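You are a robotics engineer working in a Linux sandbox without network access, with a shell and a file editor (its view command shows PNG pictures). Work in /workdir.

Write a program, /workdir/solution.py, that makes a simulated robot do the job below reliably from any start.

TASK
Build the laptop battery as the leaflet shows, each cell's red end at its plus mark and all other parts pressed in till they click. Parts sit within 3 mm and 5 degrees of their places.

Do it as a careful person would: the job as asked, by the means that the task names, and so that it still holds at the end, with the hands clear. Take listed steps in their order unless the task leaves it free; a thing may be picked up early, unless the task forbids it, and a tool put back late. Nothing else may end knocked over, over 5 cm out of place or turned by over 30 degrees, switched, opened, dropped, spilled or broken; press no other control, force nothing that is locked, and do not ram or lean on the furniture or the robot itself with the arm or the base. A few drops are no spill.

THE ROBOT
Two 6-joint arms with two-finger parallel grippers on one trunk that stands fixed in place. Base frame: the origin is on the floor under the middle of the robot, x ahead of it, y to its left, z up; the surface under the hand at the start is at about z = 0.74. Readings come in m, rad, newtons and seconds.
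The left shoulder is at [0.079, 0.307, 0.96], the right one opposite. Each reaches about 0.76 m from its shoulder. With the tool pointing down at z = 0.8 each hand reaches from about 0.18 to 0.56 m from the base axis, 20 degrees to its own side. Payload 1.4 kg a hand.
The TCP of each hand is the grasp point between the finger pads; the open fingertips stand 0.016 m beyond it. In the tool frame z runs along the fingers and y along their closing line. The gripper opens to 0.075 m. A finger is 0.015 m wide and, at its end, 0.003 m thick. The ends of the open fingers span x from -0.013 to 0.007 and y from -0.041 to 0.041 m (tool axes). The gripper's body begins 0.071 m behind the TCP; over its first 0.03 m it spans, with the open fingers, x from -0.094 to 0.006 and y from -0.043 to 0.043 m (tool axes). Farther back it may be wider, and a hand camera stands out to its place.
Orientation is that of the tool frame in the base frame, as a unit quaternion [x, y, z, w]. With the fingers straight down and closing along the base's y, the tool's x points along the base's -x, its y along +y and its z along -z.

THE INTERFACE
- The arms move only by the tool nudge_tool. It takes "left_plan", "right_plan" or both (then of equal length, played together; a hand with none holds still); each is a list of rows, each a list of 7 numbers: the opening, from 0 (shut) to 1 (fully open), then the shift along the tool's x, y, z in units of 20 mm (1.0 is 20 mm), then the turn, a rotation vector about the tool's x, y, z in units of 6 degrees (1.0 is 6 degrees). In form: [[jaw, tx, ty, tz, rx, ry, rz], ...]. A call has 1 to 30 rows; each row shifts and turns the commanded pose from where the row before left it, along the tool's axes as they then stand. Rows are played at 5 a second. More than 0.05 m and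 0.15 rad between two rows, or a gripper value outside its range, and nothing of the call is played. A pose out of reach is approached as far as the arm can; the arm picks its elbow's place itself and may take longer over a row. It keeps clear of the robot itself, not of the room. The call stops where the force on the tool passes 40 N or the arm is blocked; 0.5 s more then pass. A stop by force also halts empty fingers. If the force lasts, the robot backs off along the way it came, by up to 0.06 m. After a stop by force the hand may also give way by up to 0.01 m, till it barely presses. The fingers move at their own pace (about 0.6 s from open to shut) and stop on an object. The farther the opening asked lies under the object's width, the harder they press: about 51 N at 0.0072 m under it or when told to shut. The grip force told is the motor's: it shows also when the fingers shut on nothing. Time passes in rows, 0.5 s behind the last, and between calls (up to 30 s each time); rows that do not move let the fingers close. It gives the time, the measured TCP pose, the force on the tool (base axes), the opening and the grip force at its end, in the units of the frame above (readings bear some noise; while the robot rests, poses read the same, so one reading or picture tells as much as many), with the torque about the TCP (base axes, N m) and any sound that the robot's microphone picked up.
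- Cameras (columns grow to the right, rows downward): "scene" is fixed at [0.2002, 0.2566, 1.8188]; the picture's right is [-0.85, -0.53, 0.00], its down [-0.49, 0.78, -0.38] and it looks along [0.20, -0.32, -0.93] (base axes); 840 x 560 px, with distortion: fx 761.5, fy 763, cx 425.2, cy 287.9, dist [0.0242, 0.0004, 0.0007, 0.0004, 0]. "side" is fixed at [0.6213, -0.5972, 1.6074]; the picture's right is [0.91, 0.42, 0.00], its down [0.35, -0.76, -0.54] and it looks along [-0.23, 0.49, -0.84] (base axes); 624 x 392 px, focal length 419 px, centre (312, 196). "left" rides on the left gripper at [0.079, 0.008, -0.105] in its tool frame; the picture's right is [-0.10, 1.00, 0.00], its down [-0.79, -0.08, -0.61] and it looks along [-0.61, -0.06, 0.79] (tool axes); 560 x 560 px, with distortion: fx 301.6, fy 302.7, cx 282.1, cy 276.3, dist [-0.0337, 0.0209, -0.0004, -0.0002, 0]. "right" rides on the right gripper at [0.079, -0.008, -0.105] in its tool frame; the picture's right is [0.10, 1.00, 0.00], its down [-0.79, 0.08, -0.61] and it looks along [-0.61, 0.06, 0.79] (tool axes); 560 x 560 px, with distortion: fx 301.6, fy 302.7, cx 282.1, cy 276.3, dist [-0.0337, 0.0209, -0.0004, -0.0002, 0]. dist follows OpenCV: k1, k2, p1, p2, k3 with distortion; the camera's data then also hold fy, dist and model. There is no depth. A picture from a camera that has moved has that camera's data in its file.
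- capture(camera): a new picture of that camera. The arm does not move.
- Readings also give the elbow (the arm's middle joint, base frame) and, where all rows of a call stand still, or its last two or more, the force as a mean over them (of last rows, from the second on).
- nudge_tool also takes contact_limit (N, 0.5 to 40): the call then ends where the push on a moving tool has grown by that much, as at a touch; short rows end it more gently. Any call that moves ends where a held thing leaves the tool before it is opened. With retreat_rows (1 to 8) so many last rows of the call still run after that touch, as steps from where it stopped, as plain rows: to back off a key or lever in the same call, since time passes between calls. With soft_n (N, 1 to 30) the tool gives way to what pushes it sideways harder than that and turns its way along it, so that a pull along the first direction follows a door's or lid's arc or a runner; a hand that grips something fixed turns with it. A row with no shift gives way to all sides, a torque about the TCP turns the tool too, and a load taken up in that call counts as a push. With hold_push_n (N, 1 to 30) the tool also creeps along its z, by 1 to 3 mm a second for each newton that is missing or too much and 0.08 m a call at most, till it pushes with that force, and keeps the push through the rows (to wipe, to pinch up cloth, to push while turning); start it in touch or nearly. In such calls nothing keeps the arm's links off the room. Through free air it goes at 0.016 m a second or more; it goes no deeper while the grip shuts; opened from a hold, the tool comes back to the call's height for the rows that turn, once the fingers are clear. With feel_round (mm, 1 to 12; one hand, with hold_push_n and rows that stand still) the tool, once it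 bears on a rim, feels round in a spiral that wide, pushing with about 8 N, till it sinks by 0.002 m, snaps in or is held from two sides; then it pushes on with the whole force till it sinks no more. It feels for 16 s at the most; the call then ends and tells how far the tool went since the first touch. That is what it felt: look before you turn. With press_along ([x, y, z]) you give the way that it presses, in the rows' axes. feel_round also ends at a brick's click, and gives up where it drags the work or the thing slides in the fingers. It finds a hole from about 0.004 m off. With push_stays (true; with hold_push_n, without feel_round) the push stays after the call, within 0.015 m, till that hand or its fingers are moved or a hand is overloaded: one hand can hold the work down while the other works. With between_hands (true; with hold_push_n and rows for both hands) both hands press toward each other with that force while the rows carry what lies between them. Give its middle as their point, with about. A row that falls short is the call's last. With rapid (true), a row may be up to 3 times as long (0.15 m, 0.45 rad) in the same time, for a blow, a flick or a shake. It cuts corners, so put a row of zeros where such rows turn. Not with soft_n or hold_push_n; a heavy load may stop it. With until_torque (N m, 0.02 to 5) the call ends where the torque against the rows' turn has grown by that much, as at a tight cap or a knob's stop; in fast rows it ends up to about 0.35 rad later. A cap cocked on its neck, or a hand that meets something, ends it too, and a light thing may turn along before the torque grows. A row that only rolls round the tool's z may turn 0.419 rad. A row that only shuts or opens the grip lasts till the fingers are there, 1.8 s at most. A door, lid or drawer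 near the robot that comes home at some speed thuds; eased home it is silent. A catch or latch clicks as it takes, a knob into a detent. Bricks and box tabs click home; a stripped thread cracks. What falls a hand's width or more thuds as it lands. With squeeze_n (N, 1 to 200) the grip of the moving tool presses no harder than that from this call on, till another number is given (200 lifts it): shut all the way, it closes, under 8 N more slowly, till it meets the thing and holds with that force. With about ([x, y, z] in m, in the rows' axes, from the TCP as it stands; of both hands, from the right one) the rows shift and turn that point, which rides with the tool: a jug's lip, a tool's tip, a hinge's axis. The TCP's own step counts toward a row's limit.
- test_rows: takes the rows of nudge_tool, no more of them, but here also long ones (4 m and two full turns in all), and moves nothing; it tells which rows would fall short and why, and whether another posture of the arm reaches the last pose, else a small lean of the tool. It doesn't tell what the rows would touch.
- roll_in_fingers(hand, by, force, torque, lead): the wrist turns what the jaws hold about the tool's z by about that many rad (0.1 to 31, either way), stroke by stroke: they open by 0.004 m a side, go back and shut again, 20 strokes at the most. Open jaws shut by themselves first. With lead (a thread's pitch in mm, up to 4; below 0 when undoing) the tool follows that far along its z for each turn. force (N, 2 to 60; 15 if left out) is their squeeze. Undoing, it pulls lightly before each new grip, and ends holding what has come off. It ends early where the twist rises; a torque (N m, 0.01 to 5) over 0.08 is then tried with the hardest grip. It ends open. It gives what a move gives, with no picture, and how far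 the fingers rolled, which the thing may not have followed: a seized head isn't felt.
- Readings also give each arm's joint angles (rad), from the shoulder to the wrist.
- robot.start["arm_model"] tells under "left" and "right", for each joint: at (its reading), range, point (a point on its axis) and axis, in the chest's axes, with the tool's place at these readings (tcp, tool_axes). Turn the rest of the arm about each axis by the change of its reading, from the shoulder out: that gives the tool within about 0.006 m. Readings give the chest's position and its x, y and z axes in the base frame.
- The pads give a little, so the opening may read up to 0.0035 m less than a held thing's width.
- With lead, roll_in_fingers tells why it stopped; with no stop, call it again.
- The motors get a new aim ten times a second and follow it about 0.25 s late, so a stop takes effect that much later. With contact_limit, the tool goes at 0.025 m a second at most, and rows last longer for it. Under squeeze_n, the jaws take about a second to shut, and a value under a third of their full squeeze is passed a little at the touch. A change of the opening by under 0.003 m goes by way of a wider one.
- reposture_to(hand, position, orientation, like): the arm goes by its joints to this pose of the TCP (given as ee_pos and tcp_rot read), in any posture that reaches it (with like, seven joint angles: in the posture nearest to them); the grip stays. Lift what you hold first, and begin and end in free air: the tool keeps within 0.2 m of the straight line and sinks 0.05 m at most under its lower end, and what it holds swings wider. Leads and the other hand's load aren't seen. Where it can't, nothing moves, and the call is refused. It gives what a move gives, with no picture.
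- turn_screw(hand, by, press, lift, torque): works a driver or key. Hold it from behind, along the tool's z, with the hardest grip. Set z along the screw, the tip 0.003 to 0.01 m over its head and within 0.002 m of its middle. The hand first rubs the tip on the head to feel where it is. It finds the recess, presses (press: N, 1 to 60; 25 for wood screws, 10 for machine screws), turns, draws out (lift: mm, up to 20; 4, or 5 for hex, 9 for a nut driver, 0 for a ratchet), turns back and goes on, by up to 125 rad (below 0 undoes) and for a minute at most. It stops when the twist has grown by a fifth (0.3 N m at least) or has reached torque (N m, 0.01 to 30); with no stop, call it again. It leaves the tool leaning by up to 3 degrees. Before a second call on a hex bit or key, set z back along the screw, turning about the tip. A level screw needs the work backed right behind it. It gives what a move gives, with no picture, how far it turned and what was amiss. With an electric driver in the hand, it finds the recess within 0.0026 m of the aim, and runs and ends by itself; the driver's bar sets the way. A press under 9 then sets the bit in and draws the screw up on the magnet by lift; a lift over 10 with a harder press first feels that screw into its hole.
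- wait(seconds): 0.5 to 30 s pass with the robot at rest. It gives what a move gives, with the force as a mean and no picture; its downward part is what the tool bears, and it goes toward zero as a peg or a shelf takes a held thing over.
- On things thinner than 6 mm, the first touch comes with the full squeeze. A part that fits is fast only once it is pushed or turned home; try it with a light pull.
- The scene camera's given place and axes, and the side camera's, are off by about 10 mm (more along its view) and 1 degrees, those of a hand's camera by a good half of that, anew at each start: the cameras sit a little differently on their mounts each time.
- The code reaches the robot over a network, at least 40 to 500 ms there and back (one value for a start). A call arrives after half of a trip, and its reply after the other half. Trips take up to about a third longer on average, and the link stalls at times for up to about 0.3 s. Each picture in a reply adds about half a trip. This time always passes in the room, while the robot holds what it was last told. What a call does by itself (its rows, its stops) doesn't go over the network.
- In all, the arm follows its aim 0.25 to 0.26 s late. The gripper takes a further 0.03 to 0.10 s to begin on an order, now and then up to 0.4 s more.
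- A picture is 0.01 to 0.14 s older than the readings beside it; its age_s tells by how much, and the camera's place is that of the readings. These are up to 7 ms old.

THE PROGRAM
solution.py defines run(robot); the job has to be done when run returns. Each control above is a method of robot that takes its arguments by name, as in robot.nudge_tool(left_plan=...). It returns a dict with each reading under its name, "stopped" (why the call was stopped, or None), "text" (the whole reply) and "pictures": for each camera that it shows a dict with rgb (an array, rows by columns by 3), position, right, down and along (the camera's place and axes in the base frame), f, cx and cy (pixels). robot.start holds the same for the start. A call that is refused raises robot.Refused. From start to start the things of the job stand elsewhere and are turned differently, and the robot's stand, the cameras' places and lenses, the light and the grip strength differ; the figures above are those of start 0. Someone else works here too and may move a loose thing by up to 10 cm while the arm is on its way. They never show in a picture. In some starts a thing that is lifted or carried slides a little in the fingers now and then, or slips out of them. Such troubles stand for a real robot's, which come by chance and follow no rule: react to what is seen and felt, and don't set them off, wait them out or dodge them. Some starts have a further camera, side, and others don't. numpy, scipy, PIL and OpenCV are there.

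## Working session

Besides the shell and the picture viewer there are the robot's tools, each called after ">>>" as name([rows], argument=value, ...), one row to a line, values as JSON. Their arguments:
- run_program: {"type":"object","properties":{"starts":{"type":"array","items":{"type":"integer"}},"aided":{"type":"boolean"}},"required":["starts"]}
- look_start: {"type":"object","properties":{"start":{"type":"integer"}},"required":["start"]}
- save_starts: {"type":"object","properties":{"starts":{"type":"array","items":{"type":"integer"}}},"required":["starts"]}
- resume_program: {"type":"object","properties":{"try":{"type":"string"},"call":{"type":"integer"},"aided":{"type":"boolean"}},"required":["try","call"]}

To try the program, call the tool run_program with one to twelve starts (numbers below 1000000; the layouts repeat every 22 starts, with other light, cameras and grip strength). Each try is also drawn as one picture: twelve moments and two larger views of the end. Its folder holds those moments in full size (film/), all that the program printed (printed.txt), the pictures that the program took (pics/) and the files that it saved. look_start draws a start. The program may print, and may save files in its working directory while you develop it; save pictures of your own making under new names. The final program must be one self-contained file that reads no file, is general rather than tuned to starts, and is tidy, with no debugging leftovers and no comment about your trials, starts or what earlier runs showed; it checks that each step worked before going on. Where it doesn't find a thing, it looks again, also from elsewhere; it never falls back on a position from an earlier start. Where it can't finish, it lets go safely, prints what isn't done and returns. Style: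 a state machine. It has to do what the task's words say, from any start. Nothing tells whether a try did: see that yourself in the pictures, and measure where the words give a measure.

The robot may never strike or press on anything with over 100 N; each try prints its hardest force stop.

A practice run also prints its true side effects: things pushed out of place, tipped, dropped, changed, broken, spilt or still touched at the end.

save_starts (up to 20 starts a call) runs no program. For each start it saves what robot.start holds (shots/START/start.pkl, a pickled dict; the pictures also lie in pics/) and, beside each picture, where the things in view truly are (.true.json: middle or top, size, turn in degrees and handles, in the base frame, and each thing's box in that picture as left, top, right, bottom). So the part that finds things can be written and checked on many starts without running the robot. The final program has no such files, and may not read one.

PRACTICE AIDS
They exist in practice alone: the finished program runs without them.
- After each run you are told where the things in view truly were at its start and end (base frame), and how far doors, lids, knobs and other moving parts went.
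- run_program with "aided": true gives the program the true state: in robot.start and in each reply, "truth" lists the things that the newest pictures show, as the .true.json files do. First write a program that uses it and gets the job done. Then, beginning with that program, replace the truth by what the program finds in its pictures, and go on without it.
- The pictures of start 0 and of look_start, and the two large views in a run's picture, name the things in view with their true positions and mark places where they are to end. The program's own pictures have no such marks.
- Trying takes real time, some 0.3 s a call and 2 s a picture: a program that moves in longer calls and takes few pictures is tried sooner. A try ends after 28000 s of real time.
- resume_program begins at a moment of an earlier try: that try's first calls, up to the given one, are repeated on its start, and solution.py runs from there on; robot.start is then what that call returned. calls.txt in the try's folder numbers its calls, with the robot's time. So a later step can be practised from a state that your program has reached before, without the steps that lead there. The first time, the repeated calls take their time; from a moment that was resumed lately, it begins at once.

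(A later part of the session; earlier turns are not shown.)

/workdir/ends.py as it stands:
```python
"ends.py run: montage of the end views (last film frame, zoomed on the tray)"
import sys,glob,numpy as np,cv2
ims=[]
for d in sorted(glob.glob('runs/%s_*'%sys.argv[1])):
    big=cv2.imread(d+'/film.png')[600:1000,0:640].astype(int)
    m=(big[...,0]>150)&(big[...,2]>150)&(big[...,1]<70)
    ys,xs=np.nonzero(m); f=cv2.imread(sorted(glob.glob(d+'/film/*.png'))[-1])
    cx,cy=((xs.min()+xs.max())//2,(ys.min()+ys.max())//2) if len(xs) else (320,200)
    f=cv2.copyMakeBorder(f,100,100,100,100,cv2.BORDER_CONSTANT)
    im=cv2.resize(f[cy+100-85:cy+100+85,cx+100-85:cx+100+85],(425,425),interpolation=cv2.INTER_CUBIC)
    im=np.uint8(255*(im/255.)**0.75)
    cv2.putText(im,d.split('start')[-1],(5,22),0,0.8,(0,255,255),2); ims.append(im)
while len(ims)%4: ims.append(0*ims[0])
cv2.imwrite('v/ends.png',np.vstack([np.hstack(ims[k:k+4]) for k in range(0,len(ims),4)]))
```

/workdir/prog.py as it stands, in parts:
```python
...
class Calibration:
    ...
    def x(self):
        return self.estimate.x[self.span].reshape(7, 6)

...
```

>>> run_program(starts=[143,144,145,146,147,148,149,150,151,152,153,154])

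```text
start 143: the program ran to its end; ended at 1480 s after 942 calls; force stops 0; side effects: none; picture: runs/060_start143/film.png
truly, at the start (base frame, m): green cell middle [0.365, 0.028, 0.749], turned -40.0 degrees; green cell middle [0.436, 0.084, 0.749], turned 122.0 degrees; green cell middle [0.454, 0.194, 0.754], turned -151.0 degrees; green cell middle [0.526, 0.175, 0.753], turned -90.0 degrees; green cell middle [0.568, 0.195, 0.753], turned -90.0 degrees; green cell middle [0.631, 0.209, 0.753], turned 59.0 degrees; orange contact plate middle [0.568, -0.12, 0.749], turned 18.0 degrees; orange contact plate middle [0.415, -0.196, 0.749], turned -17.0 degrees; orange contact plate middle [0.461, -0.267, 0.749], turned -88.0 degrees; orange contact plate middle [0.725, -0.183, 0.749], turned 133.0 degrees; green protection board middle [0.339, 0.231, 0.748], turned -158.0 degrees; white connector block middle [0.421, -0.339, 0.749], turned 168.0 degrees; blue charge gauge middle [0.567, -0.245, 0.748], turned 84.0 degrees; yellow heat sensor middle [0.415, -0.12, 0.748], turned 16.0 degrees; black battery lid middle [0.648, -0.005, 0.749], turned -100.0 degrees; red locking tab middle [0.356, -0.137, 0.748], turned -121.0 degrees
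truly, at the end (base frame, m): green cell middle [0.516, -0.122, 0.758], turned -90.0 degrees; green cell middle [0.494, -0.121, 0.758], turned -90.0 degrees; green cell middle [0.516, 0.021, 0.758], turned -90.0 degrees; green cell middle [0.516, -0.05, 0.758], turned -90.0 degrees; green cell middle [0.494, -0.05, 0.758], turned -90.0 degrees; green cell middle [0.494, 0.021, 0.758], turned -90.0 degrees; orange contact plate middle [0.504, -0.014, 0.758], turned -90.0 degrees; orange contact plate middle [0.505, -0.157, 0.758], turned -89.0 degrees; orange contact plate middle [0.505, -0.086, 0.758], turned -90.0 degrees; orange contact plate middle [0.504, 0.057, 0.758], turned 90.0 degrees; white connector block middle [0.531, -0.056, 0.758], turned -89.0 degrees; blue charge gauge middle [0.531, -0.102, 0.758], turned 90.0 degrees; yellow heat sensor middle [0.532, -0.14, 0.758], turned -90.0 degrees; black battery lid middle [0.51, -0.05, 0.765], turned -90.0 degrees; red locking tab middle [0.51, -0.175, 0.757], turned 90.0 degrees; grey rubber foot middle [0.503, 0.042, 0.776], turned -90.0 degrees
A part has popped loose and is pressed in again.
A part has popped loose and is pressed in again.
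A part has popped loose and is pressed in again.
The battery is built.

start 144: the program ran to its end; ended at 3022 s after 1381 calls; force stops 0; side effects: none; picture: runs/060_start144/film.png
truly, at the start (base frame, m): green cell middle [0.262, 0.203, 0.749], turned 28.0 degrees; green cell middle [0.342, 0.275, 0.753], turned -90.0 degrees; green cell middle [0.384, 0.275, 0.753], turned -90.0 degrees; green cell middle [0.426, 0.275, 0.753], turned -90.0 degrees; green cell middle [0.468, 0.275, 0.753], turned -90.0 degrees; green cell middle [0.6, 0.338, 0.749], turned -36.0 degrees; orange contact plate middle [0.509, -0.23, 0.749], turned 31.0 degrees; orange contact plate middle [0.484, 0.187, 0.749], turned 163.0 degrees; orange contact plate middle [0.264, 0.061, 0.749], turned -25.0 degrees; orange contact plate middle [0.509, -0.131, 0.753], turned 98.0 degrees; green protection board middle [0.473, 0.013, 0.748], turned 96.0 degrees; white connector block middle [0.258, -0.025, 0.749], turned 75.0 degrees; blue charge gauge middle [0.342, -0.193, 0.748], turned -55.0 degrees; yellow heat sensor middle [0.324, 0.079, 0.748], turned 32.0 degrees; black battery lid middle [0.554, 0.094, 0.749], turned -81.0 degrees; red locking tab middle [0.412, -0.198, 0.748], turned 116.0 degrees
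truly, at the end (base frame, m): green cell middle [0.538, 0.014, 0.752], turned -90.0 degrees; green cell middle [0.516, 0.014, 0.752], turned -90.0 degrees; green cell middle [0.538, 0.085, 0.752], turned -90.0 degrees; green cell middle [0.516, 0.085, 0.752], turned -90.0 degrees; green cell middle [0.538, 0.158, 0.752], turned -90.0 degrees; green cell middle [0.516, 0.157, 0.752], turned -90.0 degrees; orange contact plate middle [0.527, 0.122, 0.752], turned -90.0 degrees; orange contact plate middle [0.527, 0.05, 0.752], turned -90.0 degrees; green protection board middle [0.553, 0.15, 0.751], turned 90.0 degrees; white connector block middle [0.554, 0.08, 0.752], turned 90.0 degrees; blue charge gauge middle [0.554, 0.034, 0.752], turned 90.0 degrees; yellow heat sensor middle [0.554, -0.004, 0.752], turned 91.0 degrees; black battery lid middle [0.532, 0.086, 0.759], turned -90.0 degrees; red locking tab middle [0.409, -0.202, 0.748], turned 122.0 degrees; grey rubber foot middle [0.303, -0.01, 0.744], turned -151.0 degrees; red locking tab middle [0.59, -0.195, 0.748], turned -123.0 degrees
A part has popped loose and is pressed in again.
A part has popped loose and is pressed in again.
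The lid is not home and is taken out again.
A part has popped loose and is pressed in again.
The lid is not home and is taken out again.
The lid is not home and is taken out again.
The lid is not home and is taken out again.
Giving up: the lid would not go in.
Not done: lid, locking tab, locking tab, grey pad, grey pad

start 145: the program ran to its end; ended at 1791 s after 1178 calls; force stops 0; side effects: none; picture: runs/060_start145/film.png
truly, at the start (base frame, m): green cell middle [0.348, 0.312, 0.749], turned 111.0 degrees; green cell middle [0.412, 0.226, 0.752], turned -66.0 degrees; green cell middle [0.459, 0.34, 0.749], turned 165.0 degrees; green cell middle [0.474, 0.239, 0.752], turned -66.0 degrees; green cell middle [0.568, 0.275, 0.753], turned -90.0 degrees; green cell middle [0.63, 0.346, 0.749], turned -21.0 degrees; orange contact plate middle [0.361, -0.126, 0.749], turned -91.0 degrees; orange contact plate middle [0.747, -0.208, 0.749], turned 18.0 degrees; orange contact plate middle [0.473, -0.133, 0.749], turned 105.0 degrees; orange contact plate middle [0.569, -0.006, 0.749], turned 137.0 degrees; green protection board middle [0.358, -0.247, 0.748], turned -2.0 degrees; white connector block middle [0.429, 0.014, 0.749], turned 73.0 degrees; blue charge gauge middle [0.523, -0.136, 0.748], turned 60.0 degrees; yellow heat sensor middle [0.333, 0.011, 0.748], turned 55.0 degrees; black battery lid middle [0.648, 0.096, 0.749], turned -82.0 degrees; red locking tab middle [0.477, -0.17, 0.748], turned 53.0 degrees
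truly, at the end (base frame, m): green cell middle [0.516, 0.051, 0.758], turned -90.0 degrees; green cell middle [0.493, -0.022, 0.758], turned -90.0 degrees; green cell middle [0.494, 0.05, 0.758], turned -90.0 degrees; green cell middle [0.516, -0.021, 0.758], turned -90.0 degrees; green cell middle [0.516, 0.122, 0.758], turned -90.0 degrees; green cell middle [0.494, 0.122, 0.758], turned -90.0 degrees; orange contact plate middle [0.505, 0.014, 0.758], turned -89.0 degrees; orange contact plate middle [0.505, 0.157, 0.758], turned 90.0 degrees; orange contact plate middle [0.505, -0.057, 0.758], turned 90.0 degrees; orange contact plate middle [0.505, 0.086, 0.758], turned 90.0 degrees; green protection board middle [0.531, 0.114, 0.757], turned 90.0 degrees; white connector block middle [0.531, 0.044, 0.758], turned 90.0 degrees; blue charge gauge middle [0.532, -0.002, 0.758], turned 90.0 degrees; yellow heat sensor middle [0.532, -0.04, 0.758], turned 90.0 degrees; black battery lid middle [0.51, 0.05, 0.765], turned -90.0 degrees; red locking tab middle [0.51, -0.075, 0.757], turned -90.0 degrees
A part has popped loose and is pressed in again.
The grey pad is not home and is taken out again.
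The battery is built.

start 146: the program ran to its end; ended at 1425 s after 900 calls; force stops 0; side effects: none; picture: runs/060_start146/film.png
truly, at the start (base frame, m): green cell middle [0.23, 0.293, 0.749], turned 117.0 degrees; green cell middle [0.322, 0.133, 0.749], turned 145.0 degrees; green cell middle [0.365, 0.295, 0.754], turned 144.0 degrees; green cell middle [0.426, 0.275, 0.753], turned -90.0 degrees; green cell middle [0.492, 0.229, 0.752], turned -69.0 degrees; green cell middle [0.541, 0.345, 0.749], turned 63.0 degrees; orange contact plate middle [0.548, -0.224, 0.749], turned 138.0 degrees; orange contact plate middle [0.452, -0.232, 0.749], turned 92.0 degrees; orange contact plate middle [0.483, -0.102, 0.749], turned 76.0 degrees; orange contact plate middle [0.583, -0.003, 0.749], turned -146.0 degrees; green protection board middle [0.385, -0.143, 0.748], turned -165.0 degrees; white connector block middle [0.367, -0.23, 0.749], turned -8.0 degrees; blue charge gauge middle [0.219, 0.161, 0.748], turned 8.0 degrees; yellow heat sensor middle [0.27, 0.209, 0.748], turned -151.0 degrees; black battery lid middle [0.504, 0.055, 0.749], turned -100.0 degrees; red locking tab middle [0.332, 0.011, 0.748], turned 75.0 degrees
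truly, at the end (base frame, m): green cell middle [0.393, 0.122, 0.758], turned -90.0 degrees; green cell middle [0.416, -0.021, 0.758], turned -90.0 degrees; green cell middle [0.394, -0.02, 0.758], turned -90.0 degrees; green cell middle [0.393, 0.051, 0.758], turned -90.0 degrees; orange contact plate middle [0.404, 0.086, 0.758], turned -91.0 degrees; orange contact plate middle [0.405, 0.015, 0.758], turned 90.0 degrees; orange contact plate middle [0.405, -0.057, 0.758], turned 89.0 degrees; orange contact plate middle [0.404, 0.158, 0.758], turned -90.0 degrees; green protection board middle [0.431, 0.114, 0.757], turned -90.0 degrees; white connector block middle [0.431, 0.044, 0.758], turned 90.0 degrees; blue charge gauge middle [0.431, -0.002, 0.758], turned -89.0 degrees; yellow heat sensor middle [0.431, -0.04, 0.758], turned 91.0 degrees; black battery lid middle [0.41, 0.051, 0.765], turned -90.0 degrees; red locking tab middle [0.41, -0.075, 0.757], turned 90.0 degrees; grey rubber foot middle [0.404, -0.041, 0.776], turned -90.0 degrees; red locking tab middle [0.409, 0.176, 0.757], turned 91.0 degrees
A part has popped loose and is pressed in again.
A part has popped loose and is pressed in again.
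A part has popped loose and is pressed in again.
The battery is built.

start 147: the program ran to its end; ended at 1309 s after 783 calls; force stops 0; side effects: none; picture: runs/060_start147/film.png
truly, at the start (base frame, m): green cell middle [0.236, 0.343, 0.749], turned 149.0 degrees; green cell middle [0.208, 0.17, 0.749], turned 55.0 degrees; green cell middle [0.319, 0.289, 0.754], turned -49.0 degrees; green cell middle [0.376, 0.275, 0.753], turned -90.0 degrees; green cell middle [0.418, 0.275, 0.753], turned -90.0 degrees; green cell middle [0.478, 0.294, 0.754], turned 5.0 degrees; orange contact plate middle [0.48, -0.232, 0.749], turned -79.0 degrees; orange contact plate middle [0.251, -0.124, 0.749], turned -41.0 degrees; orange contact plate middle [0.276, 0.037, 0.749], turned 12.0 degrees; orange contact plate middle [0.245, -0.209, 0.749], turned 78.0 degrees; green protection board middle [0.188, 0.065, 0.748], turned 106.0 degrees; white connector block middle [0.427, -0.168, 0.749], turned -95.0 degrees; blue charge gauge middle [0.32, -0.159, 0.748], turned 173.0 degrees; yellow heat sensor middle [0.278, 0.176, 0.748], turned -99.0 degrees; black battery lid middle [0.508, 0.05, 0.749], turned -69.0 degrees; red locking tab middle [0.272, 0.125, 0.748], turned 41.0 degrees
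truly, at the end (base frame, m): green cell middle [0.366, 0.121, 0.758], turned -90.0 degrees; green cell middle [0.366, 0.049, 0.758], turned -89.0 degrees; green cell middle [0.344, -0.022, 0.758], turned -90.0 degrees; green cell middle [0.343, 0.05, 0.758], turned -90.0 degrees; orange contact plate middle [0.355, 0.085, 0.758], turned -90.0 degrees; orange contact plate middle [0.355, 0.014, 0.758], turned -89.0 degrees; orange contact plate middle [0.355, -0.058, 0.758], turned 90.0 degrees; orange contact plate middle [0.355, 0.157, 0.758], turned -90.0 degrees; white connector block middle [0.382, 0.043, 0.758], turned -90.0 degrees; blue charge gauge middle [0.381, -0.003, 0.758], turned -90.0 degrees; black battery lid middle [0.36, 0.05, 0.765], turned -90.0 degrees; red locking tab middle [0.36, -0.076, 0.757], turned -90.0 degrees; grey rubber foot middle [0.354, 0.142, 0.776], turned -89.0 degrees; red locking tab middle [0.36, 0.175, 0.757], turned 91.0 degrees; grey rubber foot middle [0.354, -0.042, 0.776], turned -90.0 degrees; orange brush cap middle [0.285, -0.425, 0.756], turned 180.0 degrees
The cell has slipped out of the fingers.
A part has popped loose and is pressed in again.
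The battery is built.

start 148: the program ran to its end; ended at 1485 s after 929 calls; force stops 0; side effects: none; picture: runs/060_start148/film.png
truly, at the start (base frame, m): green cell middle [0.372, 0.023, 0.749], turned 163.0 degrees; green cell middle [0.442, 0.125, 0.753], turned -90.0 degrees; green cell middle [0.484, 0.125, 0.753], turned -90.0 degrees; green cell middle [0.551, 0.168, 0.752], turned -40.0 degrees; green cell middle [0.651, 0.164, 0.749], turned -79.0 degrees; green cell middle [0.677, 0.137, 0.749], turned -106.0 degrees; orange contact plate middle [0.68, 0.078, 0.749], turned 113.0 degrees; orange contact plate middle [0.416, -0.133, 0.749], turned 43.0 degrees; orange contact plate middle [0.569, -0.187, 0.749], turned 43.0 degrees; orange contact plate middle [0.367, -0.176, 0.749], turned 110.0 degrees; green protection board middle [0.344, 0.114, 0.748], turned -114.0 degrees; white connector block middle [0.561, -0.288, 0.749], turned 106.0 degrees; blue charge gauge middle [0.358, -0.102, 0.748], turned -146.0 degrees; yellow heat sensor middle [0.381, 0.181, 0.748], turned -158.0 degrees; black battery lid middle [0.63, -0.065, 0.749], turned -90.0 degrees; red locking tab middle [0.35, -0.26, 0.748], turned -21.0 degrees
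truly, at the end (base frame, m): green cell middle [0.515, -0.171, 0.758], turned -90.0 degrees; green cell middle [0.493, -0.171, 0.758], turned -90.0 degrees; green cell middle [0.515, -0.099, 0.758], turned -90.0 degrees; green cell middle [0.494, -0.1, 0.758], turned -90.0 degrees; green cell middle [0.515, -0.029, 0.758], turned -90.0 degrees; green cell middle [0.494, -0.028, 0.758], turned -90.0 degrees; orange contact plate middle [0.505, 0.007, 0.758], turned 89.0 degrees; orange contact plate middle [0.504, -0.136, 0.758], turned 90.0 degrees; orange contact plate middle [0.505, -0.064, 0.758], turned 89.0 degrees; orange contact plate middle [0.504, -0.207, 0.758], turned 90.0 degrees; green protection board middle [0.532, -0.036, 0.757], turned -91.0 degrees; white connector block middle [0.531, -0.106, 0.758], turned -91.0 degrees; blue charge gauge middle [0.531, -0.152, 0.758], turned 90.0 degrees; yellow heat sensor middle [0.531, -0.19, 0.758], turned -89.0 degrees; black battery lid middle [0.51, -0.1, 0.765], turned -90.0 degrees; red locking tab middle [0.509, -0.225, 0.757], turned -90.0 degrees
The battery is built.

start 149: the program ran to its end; ended at 1431 s after 924 calls; force stops 0; side effects: none; picture: runs/060_start149/film.png
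truly, at the start (base frame, m): green cell middle [0.242, 0.227, 0.749], turned -80.0 degrees; green cell middle [0.322, 0.225, 0.753], turned -98.0 degrees; green cell middle [0.384, 0.225, 0.753], turned -90.0 degrees; green cell middle [0.426, 0.225, 0.753], turned -90.0 degrees; green cell middle [0.501, 0.276, 0.749], turned -10.0 degrees; green cell middle [0.549, 0.169, 0.749], turned 21.0 degrees; orange contact plate middle [0.469, -0.272, 0.749], turned 14.0 degrees; orange contact plate middle [0.304, -0.028, 0.749], turned 147.0 degrees; orange contact plate middle [0.325, -0.089, 0.749], turned -56.0 degrees; orange contact plate middle [0.25, -0.135, 0.749], turned -12.0 degrees; green protection board middle [0.277, 0.287, 0.748], turned -4.0 degrees; white connector block middle [0.422, -0.273, 0.749], turned -96.0 degrees; blue charge gauge middle [0.301, -0.26, 0.748], turned 80.0 degrees; yellow heat sensor middle [0.285, -0.145, 0.748], turned 39.0 degrees; black battery lid middle [0.53, 0.035, 0.749], turned -90.0 degrees; red locking tab middle [0.241, -0.081, 0.748], turned -49.0 degrees
truly, at the end (base frame, m): green cell middle [0.417, 0.071, 0.758], turned -90.0 degrees; green cell middle [0.394, -0.072, 0.758], turned -90.0 degrees; green cell middle [0.416, 0.0, 0.758], turned -90.0 degrees; green cell middle [0.394, 0.0, 0.758], turned -90.0 degrees; green cell middle [0.417, -0.073, 0.758], turned -90.0 degrees; green cell middle [0.395, 0.072, 0.758], turned -90.0 degrees; orange contact plate middle [0.405, 0.107, 0.758], turned -90.0 degrees; orange contact plate middle [0.405, -0.036, 0.758], turned 89.0 degrees; orange contact plate middle [0.405, -0.108, 0.758], turned -91.0 degrees; orange contact plate middle [0.405,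 0.035, 0.758], turned -91.0 degrees; green protection board middle [0.432, 0.064, 0.757], turned -90.0 degrees; white connector block middle [0.432, -0.006, 0.758], turned -90.0 degrees; blue charge gauge middle [0.432, -0.052, 0.758], turned -90.0 degrees; yellow heat sensor middle [0.432, -0.09, 0.758], turned 90.0 degrees; black battery lid middle [0.41, -0.001, 0.765], turned -90.0 degrees; red locking tab middle [0.41, -0.126, 0.757], turned -90.0 degrees
The locking tab is not home and is taken out again.
The battery is built.

start 150: the program ran to its end; ended at 1272 s after 841 calls; force stops 0; side effects: none; picture: runs/060_start150/film.png
truly, at the start (base frame, m): green cell middle [0.297, 0.306, 0.749], turned 103.0 degrees; green cell middle [0.39, 0.347, 0.749], turned 10.0 degrees; green cell middle [0.434, 0.275, 0.753], turned -90.0 degrees; green cell middle [0.476, 0.275, 0.753], turned -90.0 degrees; green cell middle [0.518, 0.275, 0.753], turned -90.0 degrees; green cell middle [0.625, 0.303, 0.749], turned -60.0 degrees; orange contact plate middle [0.313, -0.022, 0.749], turned 132.0 degrees; orange contact plate middle [0.569, 0.202, 0.749], turned 41.0 degrees; orange contact plate middle [0.519, -0.195, 0.749], turned 26.0 degrees; orange contact plate middle [0.463, -0.143, 0.749], turned 112.0 degrees; green protection board middle [0.372, -0.085, 0.748], turned 57.0 degrees; white connector block middle [0.376, 0.142, 0.749], turned -123.0 degrees; blue charge gauge middle [0.362, 0.203, 0.748], turned -4.0 degrees; yellow heat sensor middle [0.524, -0.111, 0.748], turned 103.0 degrees; black battery lid middle [0.556, 0.051, 0.749], turned -77.0 degrees; red locking tab middle [0.471, -0.234, 0.748], turned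 47.0 degrees
truly, at the end (base frame, m): green cell middle [0.467, -0.021, 0.758], turned -89.0 degrees; green cell middle [0.465, 0.122, 0.758], turned -90.0 degrees; green cell middle [0.466, 0.051, 0.758], turned -89.0 degrees; green cell middle [0.444, 0.051, 0.758], turned -90.0 degrees; green cell middle [0.445, -0.021, 0.758], turned -90.0 degrees; green cell middle [0.443, 0.121, 0.758], turned -90.0 degrees; orange contact plate middle [0.455, 0.086, 0.758], turned 90.0 degrees; orange contact plate middle [0.454, 0.157, 0.758], turned 90.0 degrees; orange contact plate middle [0.455, 0.015, 0.758], turned 90.0 degrees; orange contact plate middle [0.456, -0.057, 0.758], turned 91.0 degrees; green protection board middle [0.481, 0.114, 0.757], turned -90.0 degrees; white connector block middle [0.482, 0.044, 0.758], turned 91.0 degrees; blue charge gauge middle [0.482, -0.002, 0.758], turned -89.0 degrees; yellow heat sensor middle [0.482, -0.04, 0.758], turned 91.0 degrees; black battery lid middle [0.46, 0.05, 0.765], turned -90.0 degrees; red locking tab middle [0.459, 0.176, 0.757], turned -89.0 degrees
A part has popped loose and is pressed in again.
A part has popped loose and is pressed in again.
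The battery is built.

start 151: the program ran to its end; ended at 1385 s after 967 calls; force stops 0; side effects: none; picture: runs/060_start151/film.png
truly, at the start (base frame, m): green cell middle [0.35, 0.345, 0.753], turned -89.0 degrees; green cell middle [0.392, 0.325, 0.753], turned -90.0 degrees; green cell middle [0.434, 0.325, 0.753], turned -90.0 degrees; green cell middle [0.476, 0.325, 0.753], turned -90.0 degrees; green cell middle [0.518, 0.325, 0.753], turned -90.0 degrees; green cell middle [0.501, 0.395, 0.749], turned -152.0 degrees; orange contact plate middle [0.36, 0.021, 0.749], turned -174.0 degrees; orange contact plate middle [0.486, 0.272, 0.749], turned 83.0 degrees; orange contact plate middle [0.389, -0.167, 0.749], turned -55.0 degrees; orange contact plate middle [0.477, -0.174, 0.749], turned 73.0 degrees; green protection board middle [0.352, -0.091, 0.748], turned -58.0 degrees; white connector block middle [0.329, -0.001, 0.749], turned -92.0 degrees; blue charge gauge middle [0.31, 0.214, 0.748], turned 155.0 degrees; yellow heat sensor middle [0.379, 0.135, 0.748], turned -40.0 degrees; black battery lid middle [0.58, 0.135, 0.749], turned -90.0 degrees; red locking tab middle [0.43, -0.098, 0.748], turned -116.0 degrees
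truly, at the end (base frame, m): green cell middle [0.445, 0.172, 0.758], turned -90.0 degrees; green cell middle [0.465, 0.028, 0.758], turned -91.0 degrees; green cell middle [0.444, 0.1, 0.758], turned -90.0 degrees; green cell middle [0.466, 0.1, 0.758], turned -90.0 degrees; green cell middle [0.444, 0.029, 0.758], turned -90.0 degrees; green cell middle [0.466, 0.171, 0.758], turned -90.0 degrees; orange contact plate middle [0.455, 0.064, 0.758], turned -90.0 degrees; orange contact plate middle [0.454, -0.007, 0.758], turned 90.0 degrees; orange contact plate middle [0.455, 0.136, 0.758], turned 90.0 degrees; orange contact plate middle [0.456, 0.207, 0.758], turned 90.0 degrees; green protection board middle [0.482, 0.164, 0.757], turned -90.0 degrees; white connector block middle [0.482, 0.094, 0.758], turned -90.0 degrees; blue charge gauge middle [0.481, 0.048, 0.758], turned 90.0 degrees; yellow heat sensor middle [0.481, 0.01, 0.758], turned -90.0 degrees; black battery lid middle [0.46, 0.1, 0.765], turned -90.0 degrees; red locking tab middle [0.461, 0.225, 0.757], turned -91.0 degrees
A part has popped loose and is pressed in again.
A part has popped loose and is pressed in again.
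A part has popped loose and is pressed in again.
The lid is not home and is taken out again.
The battery is built.

start 152: the program ran to its end; ended at 1452 s after 843 calls; force stops 0; side effects: none; picture: runs/060_start152/film.png
truly, at the start (base frame, m): green cell middle [0.235, 0.293, 0.749], turned -15.0 degrees; green cell middle [0.342, 0.275, 0.753], turned -90.0 degrees; green cell middle [0.329, 0.332, 0.749], turned 179.0 degrees; green cell middle [0.426, 0.275, 0.753], turned -90.0 degrees; green cell middle [0.468, 0.275, 0.753], turned -90.0 degrees; green cell middle [0.51, 0.275, 0.753], turned -90.0 degrees; orange contact plate middle [0.422, -0.176, 0.749], turned 146.0 degrees; orange contact plate middle [0.599, -0.006, 0.749], turned 168.0 degrees; orange contact plate middle [0.293, -0.046, 0.749], turned -152.0 degrees; orange contact plate middle [0.593, -0.093, 0.749], turned -133.0 degrees; green protection board middle [0.326, 0.03, 0.748], turned 102.0 degrees; white connector block middle [0.475, -0.214, 0.749], turned -162.0 degrees; blue charge gauge middle [0.24, 0.141, 0.748], turned -161.0 degrees; yellow heat sensor middle [0.218, -0.021, 0.748], turned 87.0 degrees; black battery lid middle [0.531, 0.098, 0.749], turned -96.0 degrees; red locking tab middle [0.255, -0.185, 0.748], turned -171.0 degrees
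truly, at the end (base frame, m): green cell middle [0.417, 0.12, 0.758], turned -90.0 degrees; green cell middle [0.395, 0.049, 0.758], turned -90.0 degrees; green cell middle [0.395, 0.121, 0.758], turned -90.0 degrees; green cell middle [0.393, -0.022, 0.758], turned -90.0 degrees; green cell middle [0.416, -0.022, 0.758], turned -90.0 degrees; green cell middle [0.416, 0.05, 0.758], turned -90.0 degrees; orange contact plate middle [0.405, -0.058, 0.758], turned 90.0 degrees; orange contact plate middle [0.406, 0.157, 0.758], turned 90.0 degrees; orange contact plate middle [0.405, 0.014, 0.758], turned -90.0 degrees; orange contact plate middle [0.405, 0.085, 0.758], turned 90.0 degrees; green protection board middle [0.432, 0.113, 0.757], turned 90.0 degrees; white connector block middle [0.432, 0.043, 0.758], turned -90.0 degrees; blue charge gauge middle [0.432, -0.003, 0.758], turned -90.0 degrees; yellow heat sensor middle [0.431, -0.041, 0.758], turned 90.0 degrees; black battery lid middle [0.41, 0.05, 0.765], turned -90.0 degrees; red locking tab middle [0.411, 0.175, 0.757], turned -89.0 degrees
The cell has slipped out of the fingers.
The battery is built.

start 153: the program ran to its end; ended at 1335 s after 831 calls; force stops 0; side effects: none; picture: runs/060_start153/film.png
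truly, at the start (base frame, m): green cell middle [0.311, 0.165, 0.749], turned 84.0 degrees; green cell middle [0.276, 0.344, 0.749], turned -100.0 degrees; green cell middle [0.344, 0.263, 0.754], turned -107.0 degrees; green cell middle [0.426, 0.275, 0.753], turned -90.0 degrees; green cell middle [0.468, 0.275, 0.753], turned -90.0 degrees; green cell middle [0.602, 0.344, 0.749], turned -37.0 degrees; orange contact plate middle [0.58, 0.137, 0.749], turned 40.0 degrees; orange contact plate middle [0.603, 0.046, 0.749], turned 164.0 degrees; orange contact plate middle [0.468, -0.194, 0.749], turned -155.0 degrees; orange contact plate middle [0.478, -0.109, 0.749], turned 176.0 degrees; green protection board middle [0.327, 0.023, 0.748], turned -97.0 degrees; white connector block middle [0.271, -0.034, 0.749], turned -22.0 degrees; blue charge gauge middle [0.58, -0.217, 0.748], turned 137.0 degrees; yellow heat sensor middle [0.58, 0.243, 0.748], turned 82.0 degrees; black battery lid middle [0.513, 0.107, 0.749], turned -93.0 degrees; red locking tab middle [0.338, -0.138, 0.748], turned -36.0 degrees
truly, at the end (base frame, m): green cell middle [0.415, -0.022, 0.758], turned -90.0 degrees; green cell middle [0.394, 0.121, 0.758], turned -90.0 degrees; green cell middle [0.416, 0.05, 0.758], turned -90.0 degrees; green cell middle [0.393, -0.022, 0.758], turned -90.0 degrees; green cell middle [0.417, 0.121, 0.758], turned -90.0 degrees; green cell middle [0.393, 0.049, 0.758], turned -90.0 degrees; orange contact plate middle [0.405, 0.085, 0.758], turned 90.0 degrees; orange contact plate middle [0.406, 0.157, 0.758], turned 90.0 degrees; orange contact plate middle [0.404, -0.058, 0.758], turned 90.0 degrees; orange contact plate middle [0.405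, 0.014, 0.758], turned 90.0 degrees; green protection board middle [0.432, 0.113, 0.757], turned -91.0 degrees; white connector block middle [0.431, 0.043, 0.758], turned -90.0 degrees; blue charge gauge middle [0.431, -0.003, 0.758], turned -90.0 degrees; yellow heat sensor middle [0.431, -0.041, 0.758], turned -90.0 degrees; black battery lid middle [0.41, 0.05, 0.765], turned -90.0 degrees; red locking tab middle [0.411, 0.175, 0.757], turned -90.0 degrees
A part has popped loose and is pressed in again.
A part has popped loose and is pressed in again.
The battery is built.

start 154: the program ran to its end; ended at 1286 s after 853 calls; force stops 0; side effects: none; picture: runs/060_start154/film.png
truly, at the start (base frame, m): green cell middle [0.304, 0.064, 0.749], turned 171.0 degrees; green cell middle [0.314, -0.044, 0.749], turned -85.0 degrees; green cell middle [0.434, 0.125, 0.753], turned -90.0 degrees; green cell middle [0.476, 0.125, 0.753], turned -90.0 degrees; green cell middle [0.518, 0.125, 0.753], turned -90.0 degrees; green cell middle [0.683, 0.191, 0.749], turned 89.0 degrees; orange contact plate middle [0.373, -0.202, 0.749], turned 42.0 degrees; orange contact plate middle [0.392, -0.037, 0.749], turned 162.0 degrees; orange contact plate middle [0.542, -0.192, 0.749], turned 68.0 degrees; orange contact plate middle [0.317, -0.175, 0.749], turned 106.0 degrees; green protection board middle [0.506, -0.289, 0.748], turned 63.0 degrees; white connector block middle [0.528, -0.008, 0.749], turned -97.0 degrees; blue charge gauge middle [0.392, -0.277, 0.748], turned -4.0 degrees; yellow heat sensor middle [0.507, 0.188, 0.748], turned -55.0 degrees; black battery lid middle [0.594, -0.05, 0.749], turned -87.0 degrees; red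 locking tab middle [0.287, -0.219, 0.748], turned 129.0 degrees
truly, at the end (base frame, m): green cell middle [0.445, -0.171, 0.758], turned -90.0 degrees; green cell middle [0.466, -0.172, 0.758], turned -90.0 degrees; green cell middle [0.467, -0.101, 0.758], turned -90.0 degrees; green cell middle [0.467, -0.028, 0.758], turned -90.0 degrees; green cell middle [0.444, -0.101, 0.758], turned -90.0 degrees; green cell middle [0.444, -0.029, 0.758], turned -90.0 degrees; orange contact plate middle [0.455, -0.136, 0.758], turned 90.0 degrees; orange contact plate middle [0.455, -0.064, 0.758], turned 90.0 degrees; orange contact plate middle [0.455, 0.007, 0.758], turned 90.0 degrees; orange contact plate middle [0.455, -0.207, 0.758], turned 90.0 degrees; green protection board middle [0.482, -0.036, 0.757], turned 90.0 degrees; white connector block middle [0.482, -0.106, 0.758], turned -90.0 degrees; blue charge gauge middle [0.482, -0.152, 0.758], turned 90.0 degrees; black battery lid middle [0.461, -0.1, 0.765], turned -90.0 degrees; red locking tab middle [0.461, -0.226, 0.757], turned 90.0 degrees; grey rubber foot middle [0.455, -0.008, 0.776], turned 91.0 degrees
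A part has popped loose and is pressed in again.
The battery is built.
```

```bash
cd /workdir; python ends.py 060; ls runs/060_start144/ runs/060_start144/pics | head -20; ls runs/060_start144/pics | wc -l; cat seq.py; cat runs/060_start144/printed.txt; tail -5 runs/060_start144/calls.txt
```

```text
runs/060_start144/:
calls.txt
film
film.png
pics
printed.txt
solution.py

runs/060_start144/pics:
000_left.json
000_left.png
000_right.json
000_right.png
000_scene.json
000_scene.png
000_side.json
000_side.png
004_right.json
004_right.png
006_right.json
688
"seq.py dir from to [step] : montage of pictures (centre crops)"
import sys,glob,numpy as np,cv2,os
d=glob.glob('runs/%s*'%sys.argv[1])[0]; a,b=int(sys.argv[2]),int(sys.argv[3]); st=int(sys.argv[4]) if len(sys.argv)>4 else 1
fs=sorted([(int(os.path.basename(f).split('_')[0]),f) for f in glob.glob(d+'/pics/*.png')]); fs=[x for x in fs if a<=x[0]<=b][::st][:48]
ims=[]
for n,f in fs:
    im=cv2.imread(f)[120:440,120:440]; im=cv2.resize(im,(220,220),interpolation=cv2.INTER_AREA); im=np.uint8(255*(im/255.)**0.75)
    cv2.putText(im,os.path.basename(f)[:-4][:6],(3,16),0,0.55,(0,255,255),2); ims.append(im)
while len(ims)%8: ims.append(0*ims[0])
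cv2.imwrite('v/seq.png',np.vstack([np.hstack(ims[k:k+8]) for k in range(0,len(ims),8)]))
A part has popped loose and is pressed in again.
A part has popped loose and is pressed in again.
The lid is not home and is taken out again.
A part has popped loose and is pressed in again.
The lid is not home and is taken out again.
The lid is not home and is taken out again.
The lid is not home and is taken out again.
Giving up: the lid would not go in.
Not done: lid, locking tab, locking tab, grey pad, grey pad
1377 3006.3 s capture
1378 3012.7 s nudge_tool
1379 3016.2 s nudge_tool
1380 3016.5 s capture
1381 3022.2 s nudge_tool
```

View /workdir/runs/060_start144/film.png

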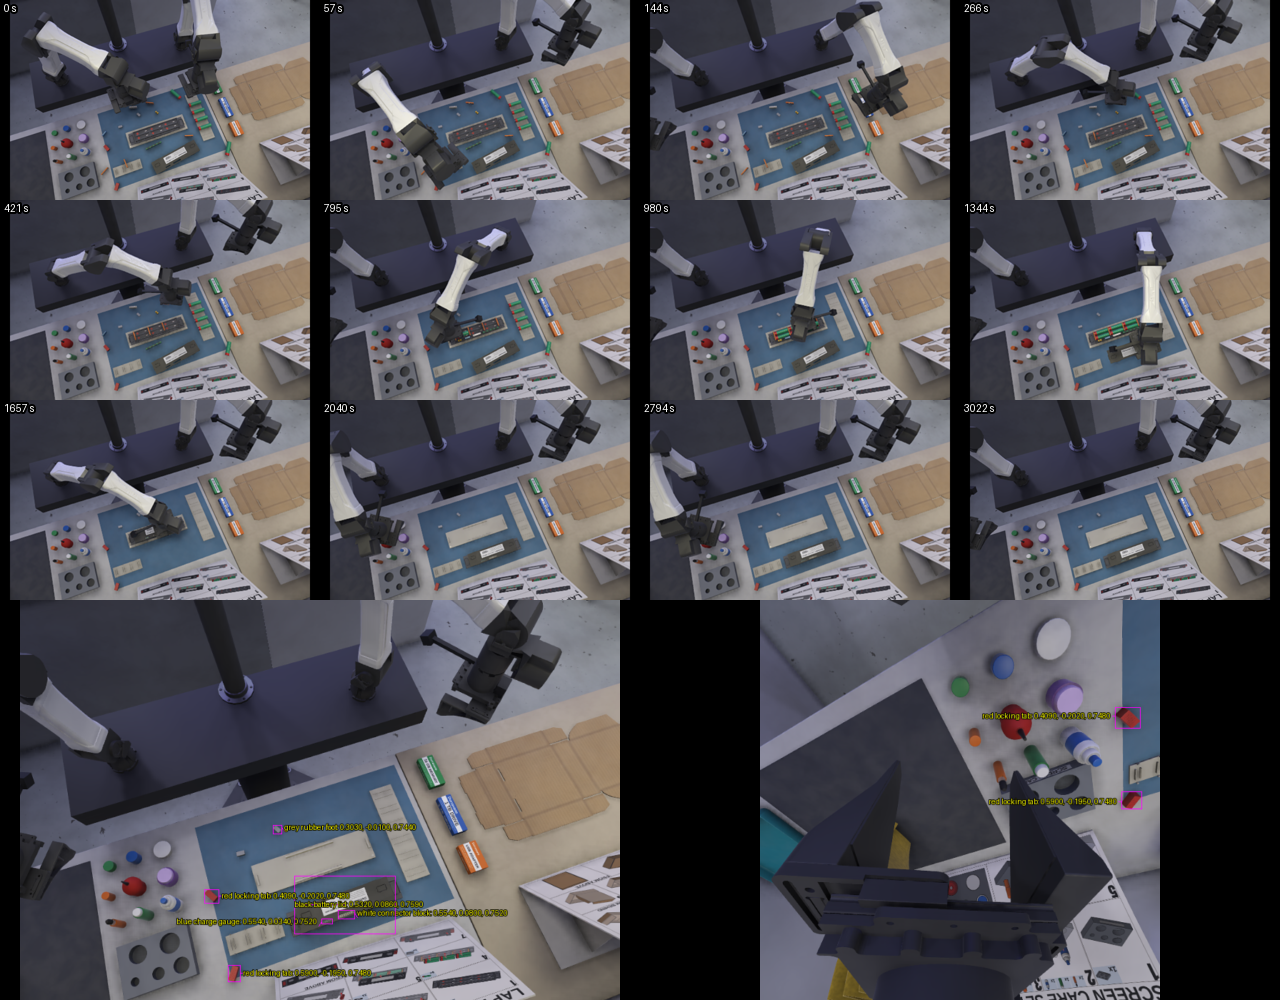

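```bash
cd /workdir; awk '$2>1280 && $2<2000 && NR%25==0' runs/060_start144/calls.txt | tr '\n' ';'; python seq.py 060_start144 880 1120 2
```

```text
750 1313.6 s nudge_tool;775 1360.3 s nudge_tool;800 1403.3 s nudge_tool;825 1445.7 s nudge_tool;850 1489.2 s nudge_tool;875 1527.3 s nudge_tool;900 1565.6 s nudge_tool;925 1617.5 s nudge_tool;950 1658.0 s nudge_tool;975 1696.5 s capture;1000 1742.9 s capture;1025 1788.7 s nudge_tool;1050 1844.7 s capture;1075 1959.6 s nudge_tool;
```

View /workdir/v/seq.png

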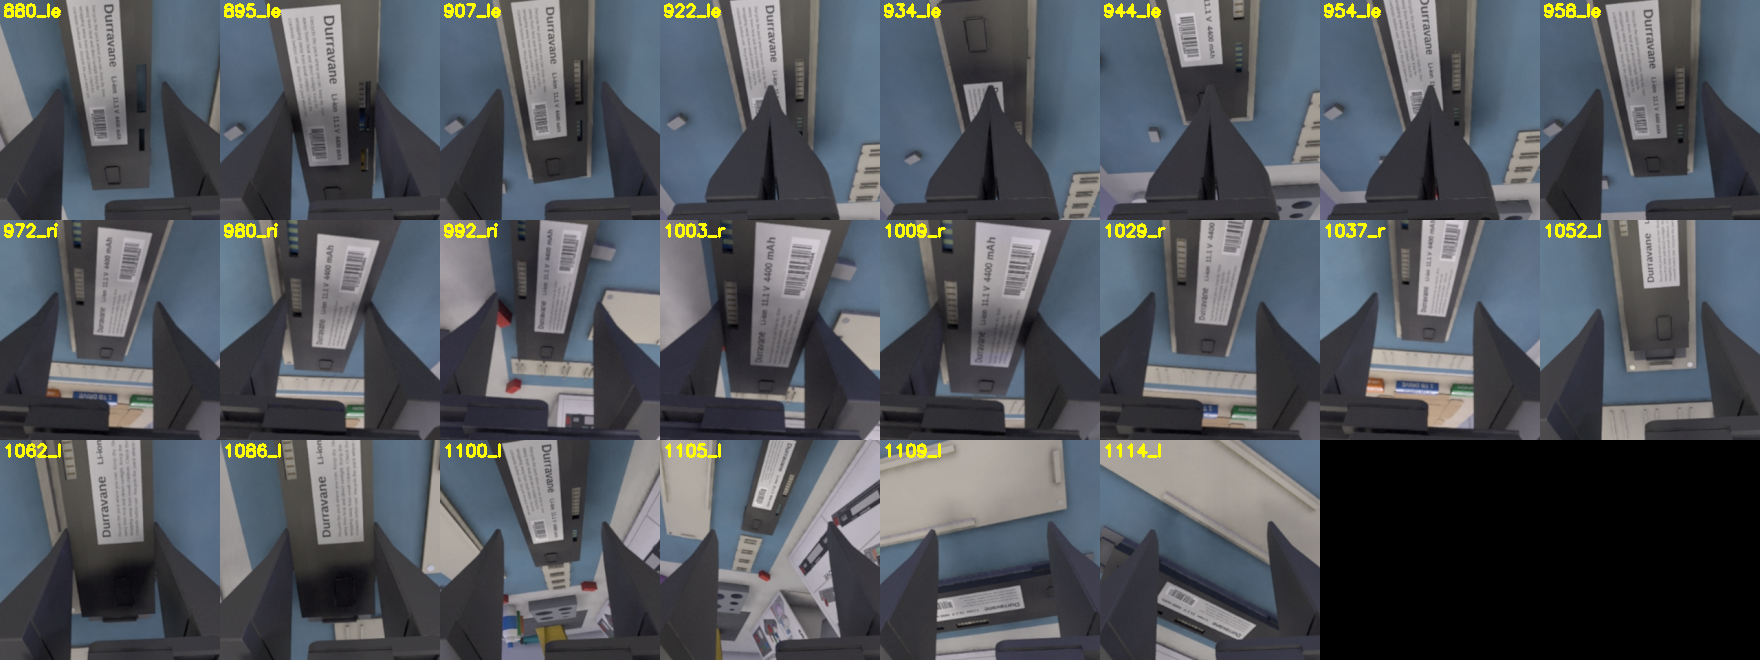

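```bash
cd /workdir; ls runs/060_start144/pics/*.png | sed 's/.*\///' | awk -F_ '$1>=950 && $1<=1100' | sort -n | tr '\n' ' '; python - <<'E'
import cv2,glob,numpy as np,os
fs=sorted([(int(os.path.basename(f).split('_')[0]),f) for f in glob.glob('/workdir/runs/060_start144/pics/*.png')]); fs=[x for x in fs if 970<=x[0]<=1090]
sel=[x for x in fs][:20]
ims=[]
for n,f in sel:
    im=cv2.imread(f)[0:440,60:500]; im=cv2.resize(im,(360,360),interpolation=cv2.INTER_AREA); im=np.uint8(255*(im/255.)**0.7)
    cv2.putText(im,os.path.basename(f)[:-4][:6],(3,16),0,0.55,(0,255,255),2); ims.append(im)
while len(ims)%5: ims.append(0*ims[0])
cv2.imwrite('/workdir/v/seq.png',np.vstack([np.hstack(ims[k:k+5]) for k in range(0,len(ims),5)]))
E
```

```text
954_left.png 956_left.png 958_left.png 970_right.png 972_right.png 979_right.png 980_right.png 984_right.png 992_right.png 994_right.png 1003_right.png 1007_right.png 1009_right.png 1022_right.png 1029_right.png 1035_right.png 1037_right.png 1039_right.png 1052_left.png 1054_left.png 1062_left.png 1063_left.png 1086_left.png 1096_left.png 1100_left.png 
```

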